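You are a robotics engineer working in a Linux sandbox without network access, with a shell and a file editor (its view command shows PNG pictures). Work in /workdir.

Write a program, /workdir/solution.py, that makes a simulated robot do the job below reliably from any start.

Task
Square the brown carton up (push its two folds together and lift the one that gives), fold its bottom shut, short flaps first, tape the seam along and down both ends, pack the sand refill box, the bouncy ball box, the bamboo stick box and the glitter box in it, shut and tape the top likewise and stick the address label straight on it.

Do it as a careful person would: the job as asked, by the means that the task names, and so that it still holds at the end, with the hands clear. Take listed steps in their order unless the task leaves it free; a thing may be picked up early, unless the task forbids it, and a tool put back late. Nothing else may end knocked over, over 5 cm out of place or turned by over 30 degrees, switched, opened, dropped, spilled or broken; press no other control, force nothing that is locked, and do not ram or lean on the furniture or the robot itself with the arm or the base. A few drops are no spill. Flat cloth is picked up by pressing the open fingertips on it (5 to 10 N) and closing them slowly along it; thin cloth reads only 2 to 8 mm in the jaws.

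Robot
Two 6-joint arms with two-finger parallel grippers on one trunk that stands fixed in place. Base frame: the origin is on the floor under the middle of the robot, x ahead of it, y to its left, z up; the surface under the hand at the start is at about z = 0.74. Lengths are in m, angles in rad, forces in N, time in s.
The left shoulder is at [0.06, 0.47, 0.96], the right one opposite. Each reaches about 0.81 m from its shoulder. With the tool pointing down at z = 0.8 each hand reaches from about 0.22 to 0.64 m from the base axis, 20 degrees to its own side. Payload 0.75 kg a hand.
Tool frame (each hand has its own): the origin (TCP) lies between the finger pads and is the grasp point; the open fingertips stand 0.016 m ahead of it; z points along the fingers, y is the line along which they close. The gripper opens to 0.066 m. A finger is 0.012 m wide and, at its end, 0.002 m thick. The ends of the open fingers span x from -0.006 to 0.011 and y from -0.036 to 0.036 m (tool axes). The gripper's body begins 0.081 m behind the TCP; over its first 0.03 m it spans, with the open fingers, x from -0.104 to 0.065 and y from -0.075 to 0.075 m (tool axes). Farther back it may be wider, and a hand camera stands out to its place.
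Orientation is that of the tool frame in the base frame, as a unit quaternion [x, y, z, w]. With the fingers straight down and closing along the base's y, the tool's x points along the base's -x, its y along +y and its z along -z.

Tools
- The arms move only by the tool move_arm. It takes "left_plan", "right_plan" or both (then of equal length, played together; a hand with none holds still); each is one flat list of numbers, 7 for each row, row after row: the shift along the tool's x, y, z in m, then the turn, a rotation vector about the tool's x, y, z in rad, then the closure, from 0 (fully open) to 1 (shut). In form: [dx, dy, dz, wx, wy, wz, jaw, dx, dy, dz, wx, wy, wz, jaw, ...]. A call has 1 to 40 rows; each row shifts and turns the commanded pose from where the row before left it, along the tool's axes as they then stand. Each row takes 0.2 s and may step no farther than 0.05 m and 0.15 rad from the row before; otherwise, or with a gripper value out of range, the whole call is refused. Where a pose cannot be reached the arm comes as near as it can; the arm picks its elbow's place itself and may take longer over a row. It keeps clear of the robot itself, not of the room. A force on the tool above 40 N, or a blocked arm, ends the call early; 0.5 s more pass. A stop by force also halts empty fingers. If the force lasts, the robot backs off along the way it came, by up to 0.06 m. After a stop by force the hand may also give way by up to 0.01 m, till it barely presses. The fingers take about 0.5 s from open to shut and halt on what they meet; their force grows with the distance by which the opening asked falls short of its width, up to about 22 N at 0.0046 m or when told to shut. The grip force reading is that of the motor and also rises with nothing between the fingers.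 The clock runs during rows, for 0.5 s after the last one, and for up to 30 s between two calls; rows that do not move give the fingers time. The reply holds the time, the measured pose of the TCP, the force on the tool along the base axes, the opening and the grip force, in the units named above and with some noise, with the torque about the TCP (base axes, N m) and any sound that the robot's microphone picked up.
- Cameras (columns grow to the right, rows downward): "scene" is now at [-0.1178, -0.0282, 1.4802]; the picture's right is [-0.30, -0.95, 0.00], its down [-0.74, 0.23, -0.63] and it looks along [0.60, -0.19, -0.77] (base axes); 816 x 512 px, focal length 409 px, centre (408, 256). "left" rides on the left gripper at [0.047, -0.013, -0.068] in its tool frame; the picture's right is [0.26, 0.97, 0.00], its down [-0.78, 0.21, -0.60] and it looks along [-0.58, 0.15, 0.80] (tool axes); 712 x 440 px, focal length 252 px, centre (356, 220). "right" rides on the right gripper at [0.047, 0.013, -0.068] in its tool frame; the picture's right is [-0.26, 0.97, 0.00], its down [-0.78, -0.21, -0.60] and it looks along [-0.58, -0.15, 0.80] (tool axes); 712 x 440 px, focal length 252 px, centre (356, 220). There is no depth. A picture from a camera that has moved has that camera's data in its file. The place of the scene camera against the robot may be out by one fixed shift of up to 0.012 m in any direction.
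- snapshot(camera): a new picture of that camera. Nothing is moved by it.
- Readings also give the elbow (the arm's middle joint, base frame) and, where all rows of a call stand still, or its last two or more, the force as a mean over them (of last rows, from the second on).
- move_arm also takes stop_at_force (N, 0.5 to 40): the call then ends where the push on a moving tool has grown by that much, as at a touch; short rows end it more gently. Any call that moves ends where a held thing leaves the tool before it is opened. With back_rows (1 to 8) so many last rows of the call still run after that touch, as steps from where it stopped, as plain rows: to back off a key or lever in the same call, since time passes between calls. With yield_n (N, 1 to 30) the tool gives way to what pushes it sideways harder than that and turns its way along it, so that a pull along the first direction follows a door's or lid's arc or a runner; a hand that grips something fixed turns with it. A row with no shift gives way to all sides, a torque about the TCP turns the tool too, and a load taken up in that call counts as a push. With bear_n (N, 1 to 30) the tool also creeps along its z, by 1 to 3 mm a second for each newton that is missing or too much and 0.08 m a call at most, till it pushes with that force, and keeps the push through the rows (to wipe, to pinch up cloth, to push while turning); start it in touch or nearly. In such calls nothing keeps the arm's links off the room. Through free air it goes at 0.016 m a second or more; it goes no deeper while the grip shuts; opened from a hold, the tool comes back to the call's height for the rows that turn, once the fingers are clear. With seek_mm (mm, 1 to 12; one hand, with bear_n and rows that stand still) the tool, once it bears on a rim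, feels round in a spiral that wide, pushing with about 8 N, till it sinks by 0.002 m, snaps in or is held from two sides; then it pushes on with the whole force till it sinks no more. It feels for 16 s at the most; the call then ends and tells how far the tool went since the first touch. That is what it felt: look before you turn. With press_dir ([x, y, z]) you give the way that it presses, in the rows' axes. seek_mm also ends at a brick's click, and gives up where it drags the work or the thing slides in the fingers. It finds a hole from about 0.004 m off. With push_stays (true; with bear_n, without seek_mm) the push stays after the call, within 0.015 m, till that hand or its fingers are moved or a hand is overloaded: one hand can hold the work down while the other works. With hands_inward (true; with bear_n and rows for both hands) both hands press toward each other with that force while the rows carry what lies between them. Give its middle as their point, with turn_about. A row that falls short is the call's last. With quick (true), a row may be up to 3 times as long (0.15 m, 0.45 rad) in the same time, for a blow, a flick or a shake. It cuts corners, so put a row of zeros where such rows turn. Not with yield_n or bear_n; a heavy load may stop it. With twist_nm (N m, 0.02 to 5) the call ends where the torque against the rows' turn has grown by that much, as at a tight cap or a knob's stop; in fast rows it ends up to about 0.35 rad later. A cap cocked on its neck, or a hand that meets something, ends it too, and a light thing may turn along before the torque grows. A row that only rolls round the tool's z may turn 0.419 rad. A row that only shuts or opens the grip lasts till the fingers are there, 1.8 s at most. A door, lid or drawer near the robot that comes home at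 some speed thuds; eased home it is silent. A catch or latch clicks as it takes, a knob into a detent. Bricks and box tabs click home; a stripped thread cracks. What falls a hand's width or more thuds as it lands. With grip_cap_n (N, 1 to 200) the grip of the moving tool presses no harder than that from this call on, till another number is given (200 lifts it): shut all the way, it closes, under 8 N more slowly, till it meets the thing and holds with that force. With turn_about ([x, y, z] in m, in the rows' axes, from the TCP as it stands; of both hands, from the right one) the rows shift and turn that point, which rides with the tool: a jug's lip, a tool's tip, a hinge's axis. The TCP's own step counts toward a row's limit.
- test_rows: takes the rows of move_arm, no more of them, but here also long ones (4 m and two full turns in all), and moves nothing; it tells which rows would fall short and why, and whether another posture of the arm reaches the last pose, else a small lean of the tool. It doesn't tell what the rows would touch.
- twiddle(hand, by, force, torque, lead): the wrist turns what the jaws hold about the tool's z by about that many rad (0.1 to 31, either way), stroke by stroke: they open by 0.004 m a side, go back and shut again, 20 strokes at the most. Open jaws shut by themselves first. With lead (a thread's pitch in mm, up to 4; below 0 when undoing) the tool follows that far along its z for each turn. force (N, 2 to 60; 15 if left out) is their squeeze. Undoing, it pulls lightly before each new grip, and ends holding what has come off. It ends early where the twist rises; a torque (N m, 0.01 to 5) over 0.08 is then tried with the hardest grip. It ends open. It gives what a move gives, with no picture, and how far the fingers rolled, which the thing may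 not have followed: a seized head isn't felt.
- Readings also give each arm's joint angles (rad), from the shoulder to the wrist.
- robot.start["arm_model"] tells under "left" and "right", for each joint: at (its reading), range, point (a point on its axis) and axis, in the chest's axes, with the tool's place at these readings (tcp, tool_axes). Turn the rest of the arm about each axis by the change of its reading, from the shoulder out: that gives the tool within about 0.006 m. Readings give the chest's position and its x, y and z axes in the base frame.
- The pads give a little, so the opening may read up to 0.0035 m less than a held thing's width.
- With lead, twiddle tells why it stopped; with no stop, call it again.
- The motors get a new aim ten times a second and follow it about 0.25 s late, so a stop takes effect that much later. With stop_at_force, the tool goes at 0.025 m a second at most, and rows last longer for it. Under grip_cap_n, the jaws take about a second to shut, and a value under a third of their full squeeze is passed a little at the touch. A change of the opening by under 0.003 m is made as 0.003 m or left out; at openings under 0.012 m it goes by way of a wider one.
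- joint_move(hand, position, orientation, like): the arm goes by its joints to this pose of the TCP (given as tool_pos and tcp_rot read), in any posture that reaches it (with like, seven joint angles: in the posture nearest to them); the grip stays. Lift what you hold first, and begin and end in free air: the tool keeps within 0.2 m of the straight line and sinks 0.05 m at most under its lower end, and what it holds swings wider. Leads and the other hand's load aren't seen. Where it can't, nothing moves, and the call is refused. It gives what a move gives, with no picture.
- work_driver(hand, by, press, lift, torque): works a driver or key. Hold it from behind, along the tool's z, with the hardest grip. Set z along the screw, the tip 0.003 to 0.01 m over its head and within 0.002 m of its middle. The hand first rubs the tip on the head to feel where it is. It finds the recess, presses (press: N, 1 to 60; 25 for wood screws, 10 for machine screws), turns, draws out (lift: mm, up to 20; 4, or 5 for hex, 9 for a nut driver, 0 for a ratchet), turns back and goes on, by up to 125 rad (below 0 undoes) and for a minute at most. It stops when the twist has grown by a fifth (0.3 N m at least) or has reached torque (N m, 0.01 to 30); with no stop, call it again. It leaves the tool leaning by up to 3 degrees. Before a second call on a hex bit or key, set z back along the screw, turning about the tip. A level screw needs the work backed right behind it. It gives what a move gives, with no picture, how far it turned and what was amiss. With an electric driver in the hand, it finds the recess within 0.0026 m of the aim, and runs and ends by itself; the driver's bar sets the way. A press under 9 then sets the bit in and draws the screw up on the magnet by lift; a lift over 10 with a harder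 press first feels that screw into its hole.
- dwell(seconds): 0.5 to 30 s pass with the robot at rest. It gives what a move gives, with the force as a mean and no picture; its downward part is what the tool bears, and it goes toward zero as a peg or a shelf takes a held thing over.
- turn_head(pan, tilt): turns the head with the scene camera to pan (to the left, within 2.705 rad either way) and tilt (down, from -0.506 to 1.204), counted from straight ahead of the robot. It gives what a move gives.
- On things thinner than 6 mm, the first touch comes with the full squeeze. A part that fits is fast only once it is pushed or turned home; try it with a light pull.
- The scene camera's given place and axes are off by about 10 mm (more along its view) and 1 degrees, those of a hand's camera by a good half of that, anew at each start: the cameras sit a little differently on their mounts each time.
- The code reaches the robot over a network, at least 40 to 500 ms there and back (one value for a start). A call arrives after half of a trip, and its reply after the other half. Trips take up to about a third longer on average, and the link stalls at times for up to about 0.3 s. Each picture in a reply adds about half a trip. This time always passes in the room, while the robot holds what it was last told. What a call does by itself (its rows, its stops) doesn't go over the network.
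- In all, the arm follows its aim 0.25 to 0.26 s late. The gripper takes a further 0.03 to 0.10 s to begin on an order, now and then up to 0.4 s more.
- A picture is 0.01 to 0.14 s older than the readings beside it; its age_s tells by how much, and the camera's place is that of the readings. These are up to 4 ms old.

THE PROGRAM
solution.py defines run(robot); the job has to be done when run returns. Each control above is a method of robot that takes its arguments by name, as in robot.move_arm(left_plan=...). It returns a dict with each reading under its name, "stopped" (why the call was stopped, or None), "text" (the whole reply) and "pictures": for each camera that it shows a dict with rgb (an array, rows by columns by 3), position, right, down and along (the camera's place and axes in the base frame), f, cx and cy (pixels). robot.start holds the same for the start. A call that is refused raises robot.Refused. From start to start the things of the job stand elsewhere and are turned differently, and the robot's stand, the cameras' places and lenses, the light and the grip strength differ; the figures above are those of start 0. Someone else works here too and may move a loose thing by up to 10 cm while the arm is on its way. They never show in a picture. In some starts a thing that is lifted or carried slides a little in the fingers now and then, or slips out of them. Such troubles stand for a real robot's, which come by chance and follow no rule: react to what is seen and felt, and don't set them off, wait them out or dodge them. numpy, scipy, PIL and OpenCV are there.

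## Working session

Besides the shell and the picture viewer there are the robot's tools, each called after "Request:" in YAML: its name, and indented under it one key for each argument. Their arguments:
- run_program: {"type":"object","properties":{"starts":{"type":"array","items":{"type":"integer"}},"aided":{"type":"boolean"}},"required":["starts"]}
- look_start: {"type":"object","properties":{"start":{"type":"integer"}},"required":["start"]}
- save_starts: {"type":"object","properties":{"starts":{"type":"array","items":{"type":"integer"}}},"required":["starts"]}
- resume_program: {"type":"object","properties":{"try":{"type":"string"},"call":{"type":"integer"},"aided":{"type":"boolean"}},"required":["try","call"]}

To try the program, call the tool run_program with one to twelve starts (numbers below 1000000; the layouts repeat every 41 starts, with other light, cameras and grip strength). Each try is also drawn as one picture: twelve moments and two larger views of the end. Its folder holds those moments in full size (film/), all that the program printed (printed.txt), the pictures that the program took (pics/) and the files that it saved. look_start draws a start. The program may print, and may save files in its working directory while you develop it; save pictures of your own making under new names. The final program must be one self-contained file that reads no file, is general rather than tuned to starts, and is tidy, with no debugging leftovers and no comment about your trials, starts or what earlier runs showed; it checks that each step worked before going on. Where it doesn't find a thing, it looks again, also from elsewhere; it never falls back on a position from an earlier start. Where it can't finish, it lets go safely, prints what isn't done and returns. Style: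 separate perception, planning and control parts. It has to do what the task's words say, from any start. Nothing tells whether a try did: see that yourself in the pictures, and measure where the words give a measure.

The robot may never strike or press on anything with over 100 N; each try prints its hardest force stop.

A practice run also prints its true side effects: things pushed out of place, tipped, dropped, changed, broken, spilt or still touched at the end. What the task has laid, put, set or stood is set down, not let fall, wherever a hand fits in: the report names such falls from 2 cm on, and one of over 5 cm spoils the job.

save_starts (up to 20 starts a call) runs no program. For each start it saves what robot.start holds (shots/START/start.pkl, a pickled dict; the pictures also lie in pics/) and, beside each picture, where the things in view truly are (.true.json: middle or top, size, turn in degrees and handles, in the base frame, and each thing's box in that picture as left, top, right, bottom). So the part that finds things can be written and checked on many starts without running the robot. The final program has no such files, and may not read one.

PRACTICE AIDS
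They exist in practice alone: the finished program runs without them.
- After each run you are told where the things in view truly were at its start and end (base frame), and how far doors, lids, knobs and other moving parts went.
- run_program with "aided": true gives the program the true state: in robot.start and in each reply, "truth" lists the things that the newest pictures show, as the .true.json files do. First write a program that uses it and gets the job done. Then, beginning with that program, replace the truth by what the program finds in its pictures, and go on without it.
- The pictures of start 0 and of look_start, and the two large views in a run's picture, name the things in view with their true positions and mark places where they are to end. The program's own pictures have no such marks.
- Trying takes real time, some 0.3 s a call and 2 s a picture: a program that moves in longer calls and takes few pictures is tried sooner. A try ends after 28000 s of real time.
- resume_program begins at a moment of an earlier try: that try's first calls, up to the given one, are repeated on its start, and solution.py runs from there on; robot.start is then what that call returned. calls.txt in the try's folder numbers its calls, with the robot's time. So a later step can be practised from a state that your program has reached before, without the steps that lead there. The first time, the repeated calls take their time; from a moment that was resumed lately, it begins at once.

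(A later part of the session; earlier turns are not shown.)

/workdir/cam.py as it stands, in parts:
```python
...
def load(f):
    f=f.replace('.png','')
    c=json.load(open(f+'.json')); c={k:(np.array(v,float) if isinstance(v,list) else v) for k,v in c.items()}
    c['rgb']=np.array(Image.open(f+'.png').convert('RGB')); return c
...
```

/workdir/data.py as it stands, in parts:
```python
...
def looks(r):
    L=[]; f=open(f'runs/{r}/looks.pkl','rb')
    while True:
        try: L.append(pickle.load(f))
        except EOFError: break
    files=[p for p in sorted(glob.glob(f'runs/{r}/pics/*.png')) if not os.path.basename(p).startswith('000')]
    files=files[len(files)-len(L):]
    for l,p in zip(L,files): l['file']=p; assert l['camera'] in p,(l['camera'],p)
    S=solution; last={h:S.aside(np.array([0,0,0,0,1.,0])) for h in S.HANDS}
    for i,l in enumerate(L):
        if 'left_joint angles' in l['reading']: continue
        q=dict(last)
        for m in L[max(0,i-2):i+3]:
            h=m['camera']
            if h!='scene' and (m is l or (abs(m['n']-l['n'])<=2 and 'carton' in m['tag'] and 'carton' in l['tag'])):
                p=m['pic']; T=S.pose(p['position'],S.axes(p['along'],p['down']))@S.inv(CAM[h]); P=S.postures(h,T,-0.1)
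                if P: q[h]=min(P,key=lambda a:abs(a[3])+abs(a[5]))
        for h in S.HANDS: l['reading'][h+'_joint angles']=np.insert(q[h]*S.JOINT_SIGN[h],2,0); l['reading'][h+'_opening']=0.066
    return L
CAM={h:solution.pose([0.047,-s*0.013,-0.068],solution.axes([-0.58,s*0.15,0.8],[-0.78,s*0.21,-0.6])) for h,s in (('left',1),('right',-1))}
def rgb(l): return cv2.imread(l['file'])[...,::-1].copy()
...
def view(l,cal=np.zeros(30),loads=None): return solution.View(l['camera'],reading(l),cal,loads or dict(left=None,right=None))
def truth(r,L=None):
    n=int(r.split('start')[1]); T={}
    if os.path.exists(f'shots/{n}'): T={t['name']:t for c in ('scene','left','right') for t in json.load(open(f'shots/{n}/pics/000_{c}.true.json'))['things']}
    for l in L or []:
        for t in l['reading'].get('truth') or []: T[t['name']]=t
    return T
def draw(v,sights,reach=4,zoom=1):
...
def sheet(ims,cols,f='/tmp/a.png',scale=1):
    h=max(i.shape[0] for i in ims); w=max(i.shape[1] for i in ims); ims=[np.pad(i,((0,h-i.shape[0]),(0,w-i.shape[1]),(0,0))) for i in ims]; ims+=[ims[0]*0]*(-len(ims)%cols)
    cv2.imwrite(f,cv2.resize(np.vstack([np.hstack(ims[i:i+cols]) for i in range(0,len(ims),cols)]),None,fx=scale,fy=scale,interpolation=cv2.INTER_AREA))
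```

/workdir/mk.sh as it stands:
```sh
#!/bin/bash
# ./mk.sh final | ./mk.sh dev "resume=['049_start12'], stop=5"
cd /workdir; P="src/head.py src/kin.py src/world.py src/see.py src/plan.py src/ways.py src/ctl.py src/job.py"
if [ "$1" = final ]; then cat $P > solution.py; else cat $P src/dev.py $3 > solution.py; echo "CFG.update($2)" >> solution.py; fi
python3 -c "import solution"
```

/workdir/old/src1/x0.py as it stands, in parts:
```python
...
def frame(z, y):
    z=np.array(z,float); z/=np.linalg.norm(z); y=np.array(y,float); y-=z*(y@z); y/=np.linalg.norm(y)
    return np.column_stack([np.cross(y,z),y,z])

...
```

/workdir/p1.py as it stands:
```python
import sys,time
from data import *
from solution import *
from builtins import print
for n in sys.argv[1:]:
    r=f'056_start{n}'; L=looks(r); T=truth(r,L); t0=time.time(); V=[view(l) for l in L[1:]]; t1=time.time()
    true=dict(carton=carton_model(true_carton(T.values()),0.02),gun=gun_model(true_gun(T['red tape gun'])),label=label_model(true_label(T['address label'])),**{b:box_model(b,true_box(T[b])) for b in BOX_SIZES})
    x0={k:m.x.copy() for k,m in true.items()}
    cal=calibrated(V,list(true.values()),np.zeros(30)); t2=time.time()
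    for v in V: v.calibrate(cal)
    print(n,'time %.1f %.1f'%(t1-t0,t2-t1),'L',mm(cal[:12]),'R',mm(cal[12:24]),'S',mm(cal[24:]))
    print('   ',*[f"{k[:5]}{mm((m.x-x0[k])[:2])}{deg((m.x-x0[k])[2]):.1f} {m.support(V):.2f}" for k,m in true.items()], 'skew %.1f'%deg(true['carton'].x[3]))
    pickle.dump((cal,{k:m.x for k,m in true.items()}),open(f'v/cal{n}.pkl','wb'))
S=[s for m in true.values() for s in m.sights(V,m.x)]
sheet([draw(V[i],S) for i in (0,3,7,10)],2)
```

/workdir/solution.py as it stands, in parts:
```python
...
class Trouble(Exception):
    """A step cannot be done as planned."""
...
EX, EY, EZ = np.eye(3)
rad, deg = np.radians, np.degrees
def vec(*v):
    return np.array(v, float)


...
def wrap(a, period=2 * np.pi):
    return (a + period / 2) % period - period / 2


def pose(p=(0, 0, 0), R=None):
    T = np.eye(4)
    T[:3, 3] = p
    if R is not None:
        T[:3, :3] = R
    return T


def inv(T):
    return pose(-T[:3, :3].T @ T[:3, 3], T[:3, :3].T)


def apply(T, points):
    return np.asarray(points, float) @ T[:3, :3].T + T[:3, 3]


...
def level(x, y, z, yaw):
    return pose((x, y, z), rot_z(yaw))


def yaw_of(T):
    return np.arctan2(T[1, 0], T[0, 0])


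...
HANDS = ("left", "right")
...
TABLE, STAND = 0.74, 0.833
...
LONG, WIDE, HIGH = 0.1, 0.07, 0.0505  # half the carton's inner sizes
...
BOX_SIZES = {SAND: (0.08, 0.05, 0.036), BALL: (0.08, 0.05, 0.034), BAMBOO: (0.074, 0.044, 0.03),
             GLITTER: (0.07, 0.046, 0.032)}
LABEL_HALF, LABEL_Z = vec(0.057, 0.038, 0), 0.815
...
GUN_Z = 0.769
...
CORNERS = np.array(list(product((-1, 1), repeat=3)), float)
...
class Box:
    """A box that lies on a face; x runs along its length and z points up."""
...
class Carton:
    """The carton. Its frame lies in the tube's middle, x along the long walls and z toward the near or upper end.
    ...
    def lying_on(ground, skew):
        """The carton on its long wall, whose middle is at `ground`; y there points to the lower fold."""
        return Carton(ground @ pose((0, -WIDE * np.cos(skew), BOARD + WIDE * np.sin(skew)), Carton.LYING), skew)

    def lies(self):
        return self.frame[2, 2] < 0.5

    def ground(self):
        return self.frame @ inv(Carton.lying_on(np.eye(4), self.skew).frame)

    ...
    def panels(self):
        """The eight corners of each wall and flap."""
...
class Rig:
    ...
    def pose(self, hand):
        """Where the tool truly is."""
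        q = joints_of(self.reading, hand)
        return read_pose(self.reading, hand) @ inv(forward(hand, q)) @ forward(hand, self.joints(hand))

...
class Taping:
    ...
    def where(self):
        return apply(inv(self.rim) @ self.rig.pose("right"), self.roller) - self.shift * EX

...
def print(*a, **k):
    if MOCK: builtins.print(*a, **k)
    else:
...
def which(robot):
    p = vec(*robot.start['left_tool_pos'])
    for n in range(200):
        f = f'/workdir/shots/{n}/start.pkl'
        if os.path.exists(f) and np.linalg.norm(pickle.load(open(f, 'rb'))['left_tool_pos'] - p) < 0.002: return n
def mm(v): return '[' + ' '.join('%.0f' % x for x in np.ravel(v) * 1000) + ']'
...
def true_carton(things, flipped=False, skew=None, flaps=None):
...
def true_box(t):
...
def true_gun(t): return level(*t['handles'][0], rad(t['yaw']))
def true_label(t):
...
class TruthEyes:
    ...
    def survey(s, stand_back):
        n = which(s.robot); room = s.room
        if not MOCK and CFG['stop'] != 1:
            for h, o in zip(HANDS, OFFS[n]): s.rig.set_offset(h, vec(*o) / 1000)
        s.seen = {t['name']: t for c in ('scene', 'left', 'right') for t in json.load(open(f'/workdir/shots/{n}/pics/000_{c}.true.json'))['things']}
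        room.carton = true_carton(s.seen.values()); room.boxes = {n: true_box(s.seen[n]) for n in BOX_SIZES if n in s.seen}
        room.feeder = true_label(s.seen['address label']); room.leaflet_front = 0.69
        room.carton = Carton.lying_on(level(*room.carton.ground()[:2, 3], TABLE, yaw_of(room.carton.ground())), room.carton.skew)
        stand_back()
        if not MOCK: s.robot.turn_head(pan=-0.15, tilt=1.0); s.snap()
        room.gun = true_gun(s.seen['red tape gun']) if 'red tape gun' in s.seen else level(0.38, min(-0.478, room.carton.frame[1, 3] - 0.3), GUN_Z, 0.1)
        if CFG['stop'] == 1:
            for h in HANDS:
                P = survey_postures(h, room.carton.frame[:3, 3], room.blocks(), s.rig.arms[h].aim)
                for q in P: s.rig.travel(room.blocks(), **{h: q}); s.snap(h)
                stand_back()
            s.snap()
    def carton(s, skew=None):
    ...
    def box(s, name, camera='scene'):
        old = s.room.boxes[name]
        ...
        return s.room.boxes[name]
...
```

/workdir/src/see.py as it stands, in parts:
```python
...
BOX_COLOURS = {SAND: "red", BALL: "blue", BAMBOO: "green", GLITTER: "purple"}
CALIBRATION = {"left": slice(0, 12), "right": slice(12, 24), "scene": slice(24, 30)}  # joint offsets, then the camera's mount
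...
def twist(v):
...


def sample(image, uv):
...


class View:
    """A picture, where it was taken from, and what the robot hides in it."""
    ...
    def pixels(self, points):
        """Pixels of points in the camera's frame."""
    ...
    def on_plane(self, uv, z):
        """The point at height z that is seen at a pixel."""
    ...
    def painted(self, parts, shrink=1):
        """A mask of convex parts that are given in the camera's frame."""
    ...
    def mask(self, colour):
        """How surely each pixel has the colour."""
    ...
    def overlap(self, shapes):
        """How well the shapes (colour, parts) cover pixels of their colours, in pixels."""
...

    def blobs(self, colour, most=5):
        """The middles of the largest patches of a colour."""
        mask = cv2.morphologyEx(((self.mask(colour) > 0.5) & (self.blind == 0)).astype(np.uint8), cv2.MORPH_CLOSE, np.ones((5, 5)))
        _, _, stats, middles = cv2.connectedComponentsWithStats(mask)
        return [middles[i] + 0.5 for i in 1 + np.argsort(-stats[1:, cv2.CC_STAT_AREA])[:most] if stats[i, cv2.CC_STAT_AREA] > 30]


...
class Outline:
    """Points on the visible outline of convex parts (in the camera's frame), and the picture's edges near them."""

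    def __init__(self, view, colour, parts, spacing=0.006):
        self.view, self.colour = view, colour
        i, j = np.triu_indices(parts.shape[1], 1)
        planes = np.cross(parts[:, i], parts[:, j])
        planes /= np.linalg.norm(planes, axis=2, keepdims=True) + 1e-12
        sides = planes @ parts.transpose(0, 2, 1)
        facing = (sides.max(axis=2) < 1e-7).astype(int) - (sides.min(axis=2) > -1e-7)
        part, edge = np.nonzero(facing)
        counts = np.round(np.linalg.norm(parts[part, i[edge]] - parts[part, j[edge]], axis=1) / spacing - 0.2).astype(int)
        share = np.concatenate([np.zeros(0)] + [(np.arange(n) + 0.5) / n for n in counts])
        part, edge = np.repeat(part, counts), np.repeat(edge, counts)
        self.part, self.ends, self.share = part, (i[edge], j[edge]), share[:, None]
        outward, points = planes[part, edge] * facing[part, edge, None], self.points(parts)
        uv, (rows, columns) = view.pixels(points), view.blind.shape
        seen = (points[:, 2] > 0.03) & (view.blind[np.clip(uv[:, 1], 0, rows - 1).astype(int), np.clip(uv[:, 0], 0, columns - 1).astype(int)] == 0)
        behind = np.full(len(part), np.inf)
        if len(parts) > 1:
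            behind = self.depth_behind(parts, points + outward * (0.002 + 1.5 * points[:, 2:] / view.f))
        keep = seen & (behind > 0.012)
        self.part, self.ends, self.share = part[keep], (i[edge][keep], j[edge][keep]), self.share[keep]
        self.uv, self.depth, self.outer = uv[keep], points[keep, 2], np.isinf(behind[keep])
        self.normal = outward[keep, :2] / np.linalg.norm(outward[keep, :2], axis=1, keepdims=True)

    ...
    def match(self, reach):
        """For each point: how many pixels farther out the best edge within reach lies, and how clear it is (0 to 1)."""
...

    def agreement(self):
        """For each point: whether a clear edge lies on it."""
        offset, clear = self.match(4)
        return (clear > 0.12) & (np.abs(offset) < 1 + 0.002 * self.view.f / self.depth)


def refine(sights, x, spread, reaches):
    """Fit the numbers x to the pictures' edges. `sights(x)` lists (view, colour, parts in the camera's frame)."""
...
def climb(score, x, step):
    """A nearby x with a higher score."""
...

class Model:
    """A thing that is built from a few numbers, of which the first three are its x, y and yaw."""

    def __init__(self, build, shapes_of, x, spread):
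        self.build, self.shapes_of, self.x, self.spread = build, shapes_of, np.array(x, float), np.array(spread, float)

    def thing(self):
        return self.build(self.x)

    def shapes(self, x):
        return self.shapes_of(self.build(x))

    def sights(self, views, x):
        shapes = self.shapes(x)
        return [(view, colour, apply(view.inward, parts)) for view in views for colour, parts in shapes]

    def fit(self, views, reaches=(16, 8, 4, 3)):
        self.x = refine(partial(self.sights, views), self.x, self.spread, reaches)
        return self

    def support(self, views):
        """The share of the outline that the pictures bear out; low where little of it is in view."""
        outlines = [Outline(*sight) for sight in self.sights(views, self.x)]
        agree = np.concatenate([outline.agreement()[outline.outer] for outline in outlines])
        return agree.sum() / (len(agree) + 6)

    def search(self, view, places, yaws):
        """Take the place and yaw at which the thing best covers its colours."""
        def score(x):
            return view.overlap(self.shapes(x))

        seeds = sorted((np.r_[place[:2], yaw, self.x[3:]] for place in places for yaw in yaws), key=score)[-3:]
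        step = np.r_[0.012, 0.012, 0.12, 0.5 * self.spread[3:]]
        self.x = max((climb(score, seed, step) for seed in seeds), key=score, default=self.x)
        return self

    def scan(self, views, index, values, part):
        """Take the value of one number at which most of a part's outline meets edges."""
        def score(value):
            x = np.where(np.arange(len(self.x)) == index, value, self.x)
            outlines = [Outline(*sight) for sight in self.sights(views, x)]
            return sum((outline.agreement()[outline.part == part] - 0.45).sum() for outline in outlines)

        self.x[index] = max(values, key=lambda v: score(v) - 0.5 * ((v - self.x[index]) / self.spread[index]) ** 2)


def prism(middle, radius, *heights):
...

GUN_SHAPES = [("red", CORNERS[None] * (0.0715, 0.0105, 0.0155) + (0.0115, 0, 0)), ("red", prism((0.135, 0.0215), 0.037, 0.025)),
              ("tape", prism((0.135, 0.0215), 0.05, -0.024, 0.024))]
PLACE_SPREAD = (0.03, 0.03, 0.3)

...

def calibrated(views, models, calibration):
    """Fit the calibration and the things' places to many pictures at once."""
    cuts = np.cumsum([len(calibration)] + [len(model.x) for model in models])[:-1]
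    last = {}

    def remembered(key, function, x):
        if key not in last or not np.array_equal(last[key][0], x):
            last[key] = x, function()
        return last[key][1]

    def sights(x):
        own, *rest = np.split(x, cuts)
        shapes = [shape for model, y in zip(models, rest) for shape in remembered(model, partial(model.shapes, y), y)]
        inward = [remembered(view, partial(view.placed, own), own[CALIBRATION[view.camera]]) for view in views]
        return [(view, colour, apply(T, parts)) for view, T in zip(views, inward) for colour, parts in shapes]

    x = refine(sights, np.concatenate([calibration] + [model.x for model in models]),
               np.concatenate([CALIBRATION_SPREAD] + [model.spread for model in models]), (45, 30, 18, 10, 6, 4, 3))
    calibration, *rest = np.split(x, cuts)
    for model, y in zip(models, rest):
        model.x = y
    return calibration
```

View /tmp/a.png

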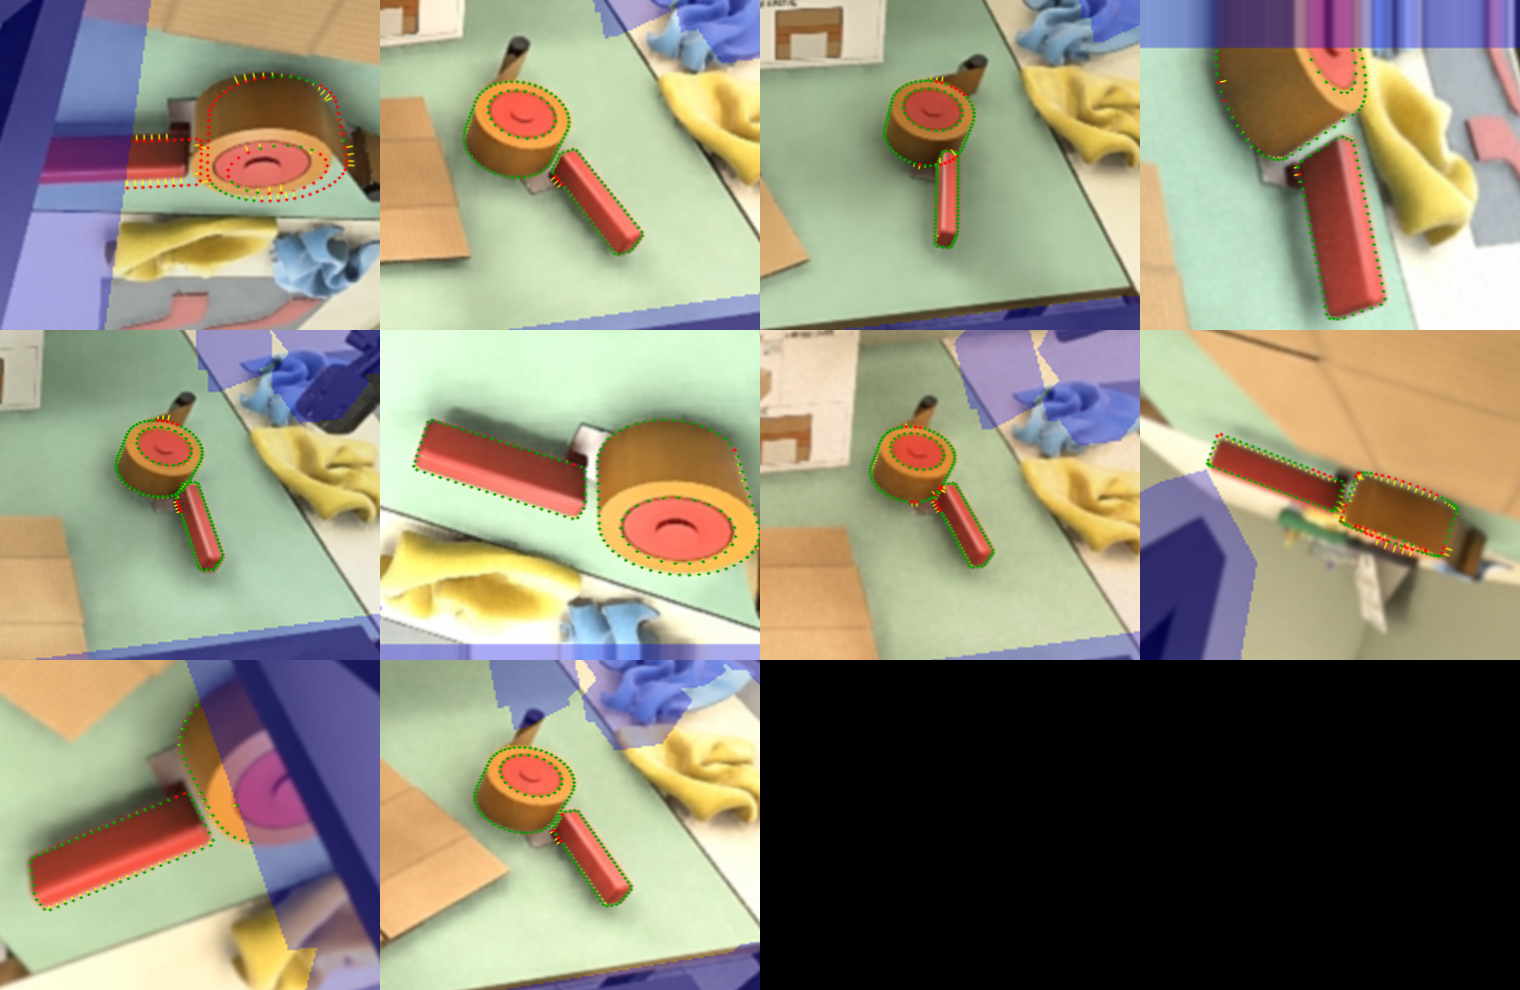

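```bash
cd /workdir; sed -i "s/key=lambda a:abs(a\[3\])+abs(a\[5\]))/key=lambda a:abs(a[3])+abs(a[5])+9*(a[4]<0)*(m['step']==0))/" data.py; python3 p2.py
```

```text
0 L [-7 3 -2 28 17 -14 6 1 7 -1 4 0] R [-10 2 -5 43 16 -19 4 4 4 2 5 1] S [6 5 -2 -6 8 2]
    carto[-3 3]0.1 0.95 label[-4 1]0.3 0.96 sand [-3 1]0.1 0.88 bounc[-4 1]0.5 0.83 bambo[-2 2]1.1 0.76 glitt[-3 2]0.6 0.77
1 L [15 -2 2 -47 -15 -7 1 2 -5 3 4 2] R [0 4 -7 5 -3 39 5 -3 7 -6 -4 -3] S [7 6 3 4 -2 -18]
    carto[3 0]0.2 0.95 label[0 -1]0.8 0.97 sand [2 -0]-0.6 0.77 bounc[2 -1]-0.3 0.63 bambo[2 -1]0.5 0.81 glitt[2 -0]-0.1 0.77
14 L [0 -1 3 26 3 -13 -2 -1 -2 7 -1 -1] R [6 -2 1 20 -37 104 4 -6 3 7 1 5] S [5 -15 10 16 1 -5]
    carto[4 4]0.5 0.94 label[1 5]-0.1 0.83 sand [1 3]0.1 0.77 bounc[1 4]0.6 0.80 bambo[3 3]-0.2 0.76 glitt[2 5]1.1 0.75
22 L [-31 -2 4 56 -24 -35 4 -9 10 -11 9 3] R [-2 -1 8 -24 35 5 -2 5 1 -1 -10 -6] S [8 1 15 -11 -1 3]
    carto[-6 -2]-0.8 0.95 label[-3 -5]-1.1 0.95 sand [-1 -2]-1.1 0.80 bounc[-1 -3]-0.7 0.71 bambo[-2 -2]-1.3 0.68 glitt[-3 -3]-0.8 0.75
28 L [-2 0 -3 -18 -8 -13 1 6 -1 -8 4 2] R [9 8 -7 -29 15 58 5 -3 2 -5 -9 -6] S [10 -3 2 -2 3 27]
    carto[-2 -2]-0.1 0.86 label[-2 -3]-0.2 0.81 sand [-2 -2]-0.3 0.75 bounc[-2 -2]0.3 0.74 bambo[-3 -3]0.3 0.63 glitt[-2 -3]-0.8 0.69
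[ 63.6   9.4  14.9   5.7   1.8  -0.5 129.2  28.   38.1  24.   52.8 -25.3  24.3] [0 -1 -3 -0 0 1 1 -0 2 -1 2 2 1 -1 -1]
```

```bash
cd /workdir; python3 - <<'E'
s=open('/workdir/src/see.py').read()
a=s.index('GUN_SHAPES = '); b=s.index('PLACE_SPREAD = ')
s=s[:a]+'''GUN_SHAPES = [("red", CORNERS[None] * (0.0636, 0.0095, 0.015) + (0.005, 0.001, 0)), ("red", prism((0.129, 0.0272), 0.038, 0.024)),
              ("tape", prism((0.129, 0.0272), 0.053, -0.025, 0.024))]
'''+s[b:]
open('/workdir/src/see.py','w').write(s)
E
./mk.sh dev "stop=1"; python3 p1.py 0 1 14 22 28 | grep carto; cat > p3.py <<'E'
from data import *
from solution import *
from builtins import print
ims=[]
for n in (0,1,14,22,28):
    L=looks(f'056_start{n}'); cal,_=pickle.load(open(f'v/cal{n}.pkl','rb'))
    for h in HANDS:
        M=np.median([rgb(l) for l in L if l['camera']==h],axis=0).astype(np.uint8)[...,::-1]; l=[l for l in L if l['camera']==h][0]; v=view(l,cal)
        for s in (1,-1):
            P=np.array([[-0.006,0.033,0.016],[0.006,0.033,0.016],[0.006,0.035,0.016],[-0.006,0.035,0.016]])*(1,s,1)
            u=v.pixels(apply(inv(CAM[h]@twist(cal[CALIBRATION[h]][6:])),P)); u0=v.pixels(apply(inv(CAM[h]),P)); c=u.mean(0)
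            im=cv2.resize(cv2.getRectSubPix(np.clip(M*1.0,0,255).astype(np.uint8),(70,70),tuple(c-0.5)),None,fx=3,fy=3,interpolation=cv2.INTER_CUBIC); im=(255*(im/255)**0.6).astype(np.uint8)
            for U,col in ((u,(0,0,255)),(u0,(255,120,0))): cv2.polylines(im,[((U-c+35)*3).astype(np.int32)],True,col,1)
            ims.append(im)
sheet(ims,4)
E
python3 p3.py
```

```text
    carto[-4 2]0.2 0.96 gun[-2 2]-0.2 0.88 label[-5 1]0.4 0.96 sand [-3 1]0.2 0.89 bounc[-4 1]0.6 0.82 bambo[-3 2]1.1 0.74 glitt[-3 2]0.6 0.78 skew 2.1
    carto[3 1]0.2 0.95 gun[4 2]-0.2 0.85 label[1 -1]0.8 0.97 sand [2 0]-0.6 0.77 bounc[2 -1]-0.3 0.63 bambo[2 -1]0.5 0.81 glitt[2 0]-0.1 0.77 skew 2.2
    carto[4 4]0.6 0.94 gun[10 5]0.7 0.88 label[1 5]-0.1 0.85 sand [1 2]0.2 0.77 bounc[1 4]0.7 0.80 bambo[3 3]0.1 0.76 glitt[2 5]1.3 0.75 skew 2.2
    carto[-6 -2]-0.7 0.94 gun[-12 2]-1.3 0.91 label[-3 -4]-1.0 0.96 sand [-1 -2]-1.1 0.80 bounc[-1 -3]-0.5 0.73 bambo[-3 -2]-1.3 0.69 glitt[-4 -2]-0.8 0.75 skew 1.7
    carto[-0 -1]-0.0 0.87 gun[1 1]-0.3 0.79 label[-1 -2]-0.2 0.81 sand [-1 -2]-0.1 0.74 bounc[-1 -1]0.5 0.71 bambo[-2 -3]0.3 0.63 glitt[-1 -2]-0.7 0.69 skew 2.2
```

View /tmp/a.png

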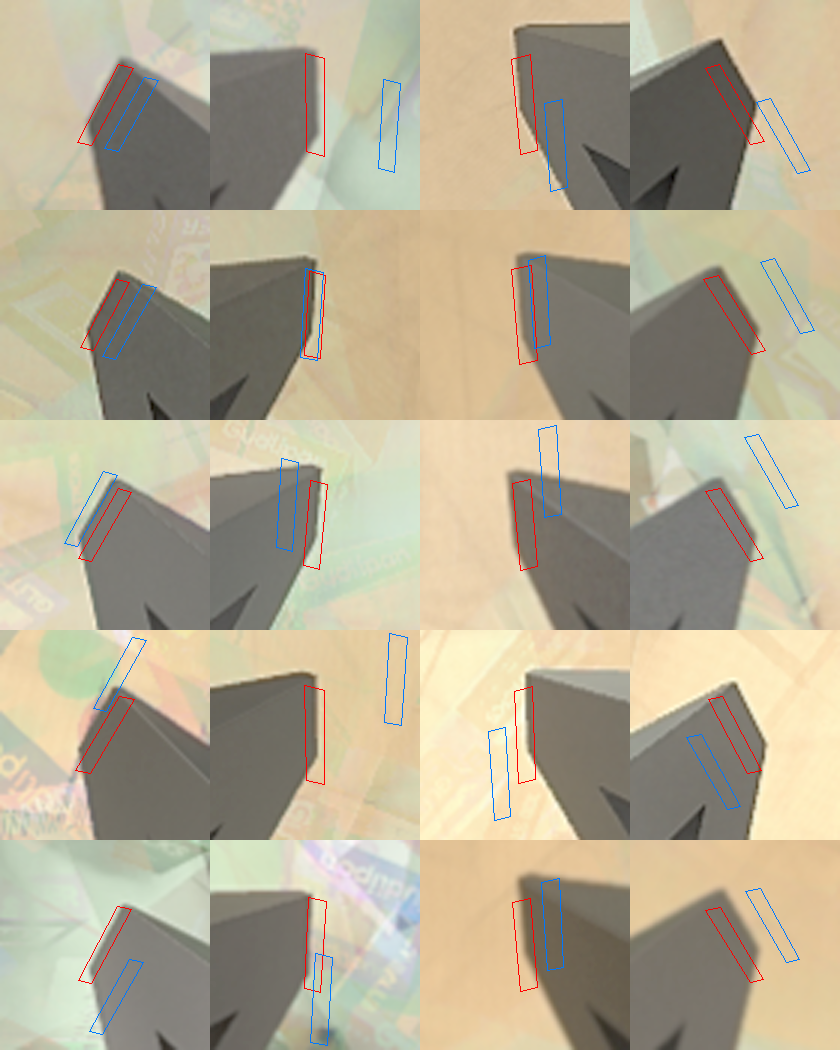

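```bash
cd /workdir; python3 - <<'E'
s=open('/workdir/src/see.py').read()
a=s.index('class Model:'); b=s.index('def calibrated(')
s=s[:a]+'''class Model:
    """A thing that is built from a few numbers; for a thing that lies loose the first three are its x, y and yaw."""

    def __init__(self, build, shapes_of, x, spread):
        self.build, self.shapes_of, self.x, self.spread = build, shapes_of, np.array(x, float), np.array(spread, float)

    def thing(self):
        return self.build(self.x)

    def shapes(self, x):
        return self.shapes_of(self.build(x))

    def sights(self, views, x):
        shapes = self.shapes(x)
        return [(view, colour, apply(view.inward, parts)) for view in views for colour, parts in shapes]

    def fit(self, views, reaches=(24, 12, 6, 4)):
        self.x = refine(partial(self.sights, views), self.x, self.spread, reaches)
        return self

    def support(self, views):
        """The share of the outline that the pictures bear out; low where little of it is in view."""
        outlines = [Outline(*sight) for sight in self.sights(views, self.x)]
        agree = np.concatenate([outline.agreement()[outline.outer] for outline in outlines])
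        return agree.sum() / (len(agree) + 6)

    def filling(self, view):
        """How well the thing's colours fill its outline, from -1 to 1."""
        shapes = self.shapes(self.x)
        return view.overlap(shapes) / (1 + sum(view.painted(apply(view.inward, parts)).sum() for _, parts in shapes))

    def search(self, view, places, yaws):
        """Take the place and yaw at which the thing best covers its colours."""
        def score(x):
            return view.overlap(self.shapes(x))

        seeds = sorted((np.r_[place[:2], yaw, self.x[3:]] for place in places for yaw in yaws), key=score)[-2:]
        step = np.r_[0.012, 0.012, 0.12, np.zeros(len(self.x) - 3)]
        step[3:4] = 0.5 * self.spread[3:4]
        self.x = max((climb(score, seed, step) for seed in seeds), key=score)
        return self

    def scan(self, views, index, values, part):
        """Take the value of one number at which most of a part's outline meets edges."""
        def score(value):
            x = np.where(np.arange(len(self.x)) == index, value, self.x)
            outlines = [Outline(*sight, only=part) for sight in self.sights(views, x)]
            return sum((outline.agreement(0.005) - 0.5).sum() for outline in outlines)

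        self.x[index] = max(values, key=lambda v: score(v) - ((v - self.x[index]) / self.spread[index]) ** 2)


def prism(middle, radius, *heights):
    return np.array([[[*(middle[:2] + radius * vec(np.cos(a), np.sin(a))), z]
                      for z in heights for a in np.linspace(0, 2 * np.pi, 24, endpoint=False)]])


ROLL = vec(0.129, 0.0272, 0)
GUN_SHAPES = [("red", CORNERS[None] * (0.0636, 0.0095, 0.015) + (0.005, 0.001, 0)), ("red", prism(ROLL, 0.038, 0.024)),
              ("tape", prism(ROLL, 0.053, -0.025, 0.024))]
PLACE_SPREAD = (0.03, 0.03, 0.3)


def numbers(frame):
    return [frame[0, 3], frame[1, 3], yaw_of(frame)]


def gun_shapes(frame):
    return [(colour, apply(frame, parts)) for colour, parts in GUN_SHAPES]


def gun_model(frame):
    return Model(lambda x: level(x[0], x[1], GUN_Z, x[2]) @ pose(-ROLL), gun_shapes, numbers(frame @ pose(ROLL)), PLACE_SPREAD)


def label_model(frame):
    corners = CORNERS[None, ::2] * LABEL_HALF
    return Model(lambda x: level(x[0], x[1], frame[2, 3], wrap(x[2], np.pi)), lambda T: [("white", apply(T, corners))],
                 numbers(frame), PLACE_SPREAD)


def box_model(name, box):
    return Model(lambda x: Box(level(x[0], x[1], box.frame[2, 3], x[2]), box.size),
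                 lambda b: [(BOX_COLOURS[name], b.corners()[None])], numbers(box.frame), PLACE_SPREAD)


def carton_model(carton, skew_spread=0.04, flap_spread=4):
    def lying(x):
        return Carton.lying_on(level(x[0], x[1], TABLE, x[2]) @ pose(WIDE * np.cos(x[3]) * EY), x[3])

    def standing(x):
        return Carton(level(x[0], x[1], carton.frame[2, 3], x[2]), x[3], [x[4:], carton.flaps[1]])

    def shapes(c):
        return [("card", c.panels())]

    if carton.lies():
        return Model(lying, shapes, [*carton.frame[:2, 3], yaw_of(carton.ground()), carton.skew], (*PLACE_SPREAD, skew_spread))
    return Model(standing, shapes, [*numbers(carton.frame), carton.skew, *carton.flaps[0]],
                 np.r_[PLACE_SPREAD, skew_spread, np.ones(4) * flap_spread])


def found(view, model_for, colour, z, yaws, most=4):
    """The best fit of a thing to any patch of its colour in the robot's reach, as (merit, model)."""
    best = (-np.inf, None)
    places = [p for p in (view.on_plane(uv, z) for uv in view.blobs(colour)) if -0.15 < p[0] < 0.74 and -0.74 < p[1] < 0.45]
    for place in places[:most]:
        model = model_for().search(view, [place], yaws).fit([view], (10, 6, 4))
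        best = max(best, (model.support([view]) + 0.5 * model.filling(view), model), key=lambda k: k[0])
    return best


def slot_darkness(view, ground):
    """How dark the flat carton is where the slots between its upper flaps should be."""
    x, y = np.meshgrid(np.r_[np.linspace(-0.11, -0.06, 8), np.linspace(0.06, 0.11, 8)], np.linspace(-0.052, -0.028, 25))
    uv = view.pixels(apply(view.inward @ ground, np.dstack([x, y, np.full(x.shape, 0.01)])))
    shade, seen = sample(view.brightness, uv), sample(view.blind, uv).max(axis=0) == 0
    return (1 - shade.min(axis=0) / np.median(shade, axis=0))[seen].sum() / (seen.sum() + 1)


def table_bounds(view):
    """The x of the table's near edge and of the foot of the leaflet, and the y of the table's left edge."""
    xs, ys = np.arange(0.18, 0.85, 0.003), np.arange(-0.5, 0.5, 0.003)
    x, y = np.meshgrid(xs, ys, indexing="ij")
    uv = view.pixels(apply(view.inward, np.dstack([x, y, np.full(x.shape, TABLE)])))
    table, white = (cv2.morphologyEx((sample(view.mask(colour), uv) > 0.5).astype(np.uint8), cv2.MORPH_OPEN, np.ones((3, 3)))
                    for colour in ("table", "white"))
    _, patches, stats, _ = cv2.connectedComponentsWithStats(table)
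    if len(stats) < 2:
        raise Trouble("the table is not in sight")
    table = patches == 1 + np.argmax(stats[1:, cv2.CC_STAT_AREA])
    front, left = xs[np.argmax(table.sum(axis=1) > 25)], ys[::-1][np.argmax(table.sum(axis=0)[::-1] > 25)]
    sheet = (white * (x > front + 0.3) * (y < left - 0.15)).sum(axis=1) > 45
    return front, xs[np.argmax(sheet)] if sheet.any() else xs[-1], left


'''+s[b:]
s=s.replace('''def __init__(self, view, colour, parts, spacing=0.006):''','''def __init__(self, view, colour, parts, spacing=0.006, only=None):''')
s=s.replace('''        part, edge = np.nonzero(facing)
''','''        part, edge = np.nonzero(facing if only is None else facing * (np.arange(len(parts)) == only)[:, None])
''')
s=s.replace('''    def agreement(self):
        """For each point: whether a clear edge lies on it."""
        offset, clear = self.match(4)
        return (clear > 0.12) & (np.abs(offset) < 1 + 0.002 * self.view.f / self.depth)''','''    def agreement(self, within=0.002):
        """For each point: whether a clear edge lies on it."""
        offset, clear = self.match(4 + 1000 * within)
        return (clear > 0.12) & (np.abs(offset) < 1 + within * self.view.f / self.depth)''')
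s=s.replace("def blobs(self, colour, most=5):","def blobs(self, colour):").replace("[:most] if stats[i","  if stats[i").replace("])  if stats","]) if stats")
open('/workdir/src/see.py','w').write(s)
E
./mk.sh dev "stop=1"; cat > p4.py <<'E'
import sys,time
from data import *
from solution import *
from builtins import print
def views():
    for n in (0,1,8,14,22,28): L=looks(f'056_start{n}'); yield n,view(L[0]),truth(f'056_start{n}',L)
    for n in range(31) if len(sys.argv)>1 else ():
        yield n,View('scene',pickle.load(open(f'shots/{n}/start.pkl','rb')),np.zeros(30),dict(left=None,right=None)),truth(f'x_start{n}')
bad=[]
for n,v,T in views():
    t0=time.time(); out=[]; S=[]
    def rep(k,r,true,period):
        m,M=r
        if M is None: out.append(k+' none'); return
        S.extend(M.sights([v],M.x))
        if true is None: out.append(f'{k} {m:.2f}'); return
        e=M.x-true.x; ok=np.linalg.norm(e[:2])<0.04 and abs(wrap(e[2],period))<0.12; out.append(f"{k} {m:.2f}"+('' if ok else f' BAD{mm(e[:2])}{deg(wrap(e[2],period)):.0f}'))
    flat=Carton.lying_on(level(0,0,TABLE,0),rad(2))
    r=found(v,lambda:carton_model(flat,0.005),'card',TABLE,rad(np.arange(0,180,15))); tc=carton_model(true_carton(T.values())); rep('C',r,tc,np.pi)
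    M=r[1]; y=tc.x[2]+wrap(M.x[2]-tc.x[2],np.pi); out.append('slot %.2f/%.2f'%tuple(slot_darkness(v,M.build(np.r_[M.x[:2],y+a,M.x[3]]).ground()) for a in (0,np.pi)))
    r=found(v,lambda:gun_model(np.eye(4)),'tape',GUN_Z+0.01,rad(np.arange(0,360,20))); rep('G',r,gun_model(true_gun(T['red tape gun'])) if 'red tape gun' in T else None,2*np.pi)
    if r[1]:
        for c,p in r[1].shapes(r[1].x): v.blind|=v.painted(apply(v.inward,p))
    rep('L',found(v,lambda:label_model(pose(LABEL_Z*EZ)),'white',LABEL_Z,rad(np.arange(0,180,20)),8),label_model(true_label(T['address label'])),np.pi)
    for b,s in BOX_SIZES.items(): rep(b[:2],found(v,lambda:box_model(b,Box(pose((TABLE+s[2]/2)*EZ),s)),BOX_COLOURS[b],TABLE+0.02,rad(np.arange(0,180,20))),box_model(b,true_box(T[b])) if b in T else None,np.pi)
    print(n,*out,mm(table_bounds(v)),T.get('carton leaflet',{}).get('centre',''),'%.1fs'%(time.time()-t0))
    if any('BAD' in o or 'none' in o for o in out): bad.append(draw(v,S)[40:400,130:700])
if bad: sheet(bad[:9],3)
E
python3 p4.py all
```

```text
0 C 1.43 slot 0.49/0.01 G 1.26 L 1.38 sa 1.02 bo 0.96 ba 0.54 gl 0.77 [234 696 229] [0.774, -0.272, 0.873] 0.8s
1 C 1.38 slot 0.43/0.01 G 1.17 L 1.39 sa 1.07 bo 0.97 ba 0.63 gl 0.57 [249 672 367] [0.765, -0.153, 0.873] 0.7s
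8 C 1.17 slot 0.36/0.02 G 1.18 L 1.33 sa 0.61 bo 1.00 ba 0.47 gl 0.76 [201 594 193]  0.6s
14 C 1.22 slot 0.41/0.01 G 1.18 BAD[-33 23]1 L 1.33 sa 0.82 bo 0.69 ba 0.75 gl 0.79 [189 636 232]  0.8s
22 C 1.11 slot 0.31/0.01 G 1.21 L 1.35 sa 1.04 bo 0.66 ba 0.28 gl 0.50 [225 645 220] [0.699, -0.233, 0.873] 0.7s
28 C 1.36 slot 0.39/0.01 G 1.23 L 1.33 sa 0.65 bo 0.69 ba -0.06 BAD[18 18]-18 gl 0.54 [246 849 127]  0.7s
0 C 1.45 slot 0.44/0.01 G 1.26 L 0.82 BAD[133 4]-17 sa 1.11 bo 1.00 ba 0.11 BAD[3 22]-37 gl 0.68 [231 828 226]  0.7s
1 C 1.28 slot 0.41/0.01 G 1.00 L 1.35 sa 1.08 bo 0.97 ba 0.73 gl 0.55 [252 675 373]  0.7s
2 C 1.39 slot 0.44/0.01 G 1.25 L 0.61 BAD[42 -24]43 sa 0.91 bo 0.86 BAD[197 -893]59 ba 0.64 gl 0.67 [219 654 256]  0.6s
3 C 1.30 slot 0.43/0.01 G 1.17 L 1.30 sa 0.66 bo 0.95 ba 0.41 BAD[-99 -3]11 gl 0.98 [222 699 250]  0.7s
4 C 1.35 slot 0.38/0.01 G 1.15 L 0.89 BAD[90 -25]-82 sa 0.99 bo 0.96 ba 0.21 gl 0.48 [258 723 214]  0.7s
5 C 0.97 BAD[10 -40]-0 slot 0.47/0.01 G 1.14 BAD[11 -44]-0 L 0.84 BAD[80 -15]80 sa 0.89 bo 0.70 ba 0.32 gl 0.86 [252 714 241]  0.7s
6 C 0.97 slot 0.36/0.01 G 1.16 L 0.65 BAD[-428 -636]-53 sa 0.95 bo 0.55 ba 0.43 gl 1.04 [309 783 214]  0.7s
7 C 1.34 slot 0.38/0.00 G 1.18 L 1.33 sa 0.65 bo 1.03 ba 0.33 gl 0.86 [222 699 271]  0.7s
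8 C 1.11 slot 0.43/0.01 G 1.16 L 0.54 BAD[-263 -737]0 sa 0.63 bo 0.83 ba 0.48 gl 0.59 [204 597 187]  0.6s
9 C 1.42 slot 0.57/0.01 G 1.25 L 0.55 BAD[-599 -731]-42 sa 1.12 bo 1.02 ba 0.27 gl 0.71 [258 714 190]  0.6s
10 C 1.12 slot 0.48/0.01 G 1.20 L 0.77 BAD[88 -202]80 sa 1.01 bo 0.88 ba 0.76 gl 0.87 [246 789 289]  0.7s
11 C 1.22 slot 0.38/0.01 G 1.17 L 1.23 sa 0.94 bo 0.78 ba 0.60 gl 0.95 [243 684 298]  0.6s
12 C 1.32 slot 0.39/0.02 G 1.23 L 0.95 BAD[99 1]83 sa 0.87 bo 1.01 ba 0.44 gl 0.81 [255 711 250]  0.7s
13 C 1.26 slot 0.46/0.01 G 1.25 L 0.78 BAD[-254 -705]-73 sa 0.40 bo 0.82 ba 0.62 gl 0.46 [252 687 289]  0.7s
14 C 1.28 slot 0.37/0.01 G 1.18 L 1.33 sa 0.83 bo 0.74 ba 0.69 gl 0.80 [186 627 223]  0.6s
15 C 1.28 slot 0.41/0.01 G 1.22 L 1.11 sa 1.00 bo 0.89 ba 0.17 gl 0.64 [240 672 271]  0.7s
16 C 1.28 slot 0.34/0.01 G 1.18 L 1.37 sa 0.79 bo 0.90 ba 0.76 gl 0.67 [225 651 313]  0.6s
17 C 1.33 slot 0.27/0.01 G 1.19 L 0.52 BAD[-12 18]20 sa 0.85 bo 0.94 ba 0.89 gl 0.55 [213 672 211]  0.6s
18 C 1.41 BAD[-42 6]1 slot 0.49/0.01 G 1.22 BAD[-44 10]1 L 0.62 BAD[-135 -860]44 sa 0.89 BAD[-41 4]0 bo 0.75 BAD[-46 2]0 ba 0.80 BAD[-42 3]-1 gl 0.89 BAD[-46 5]4 [210 684 265]  0.6s
19 C 1.36 slot 0.35/0.01 G 1.21 L 0.66 BAD[-291 -763]29 sa 0.65 bo 0.97 ba 0.44 gl 0.88 [237 696 172]  0.5s
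20 C 0.97 BAD[94 -601]88 slot 0.22/0.13 G 1.23 L 0.99 sa 0.88 bo 0.59 ba 0.21 gl 0.54 [252 750 283]  0.6s
21 C 1.29 slot 0.46/0.01 G 1.27 L 1.27 sa 0.89 bo 0.74 ba 0.53 gl 0.96 [243 705 265]  0.6s
22 C 1.09 slot 0.38/0.01 G 1.23 L 1.36 sa 0.96 bo 0.63 ba 0.25 gl 0.56 [225 618 217] [0.699, -0.233, 0.873] 0.7s
23 C 1.35 slot 0.39/0.01 G 1.27 L 0.89 sa 0.64 bo 0.82 ba 0.17 BAD[-69 -7]1 gl 0.92 [246 714 157]  0.6s
24 C 1.35 slot 0.41/0.01 G 1.20 L 1.18 sa 0.72 bo 0.75 ba 0.23 gl 0.60 [240 696 298]  0.7s
25 C 1.39 slot 0.51/0.01 G 1.24 L 1.36 sa 1.04 bo 0.93 ba 0.71 gl 0.83 [240 666 256]  0.7s
26 C 1.34 slot 0.35/0.01 G 1.22 L 1.03 BAD[-294 -810]8 sa 0.87 bo 0.91 ba 0.05 gl 0.89 [294 720 244]  0.6s
27 C 0.83 BAD[-11 -69]89 slot 0.02/0.00 G 1.02 L 0.72 BAD[49 -15]4 sa 0.93 BAD[43 -10]-1 bo 0.74 BAD[49 -12]0 ba 0.55 BAD[40 -14]-1 gl 0.56 BAD[51 -16]1 [282 615 322]  0.6s
28 C 1.28 slot 0.39/0.01 G 1.26 L 0.71 BAD[-412 -254]84 sa 0.82 bo 0.77 ba -0.06 BAD[1 14]-22 gl 0.44 [246 849 115]  0.6s
29 C 1.28 slot 0.59/0.01 G 1.27 L 1.38 sa 0.89 bo 0.92 ba 0.67 gl 0.76 [264 735 283]  0.6s
30 C 0.95 slot 0.42/0.01 G 1.19 L 0.97 sa 0.81 bo 0.31 BAD[28 -8]65 ba 0.83 gl 0.68 [258 696 253]  0.6s
```

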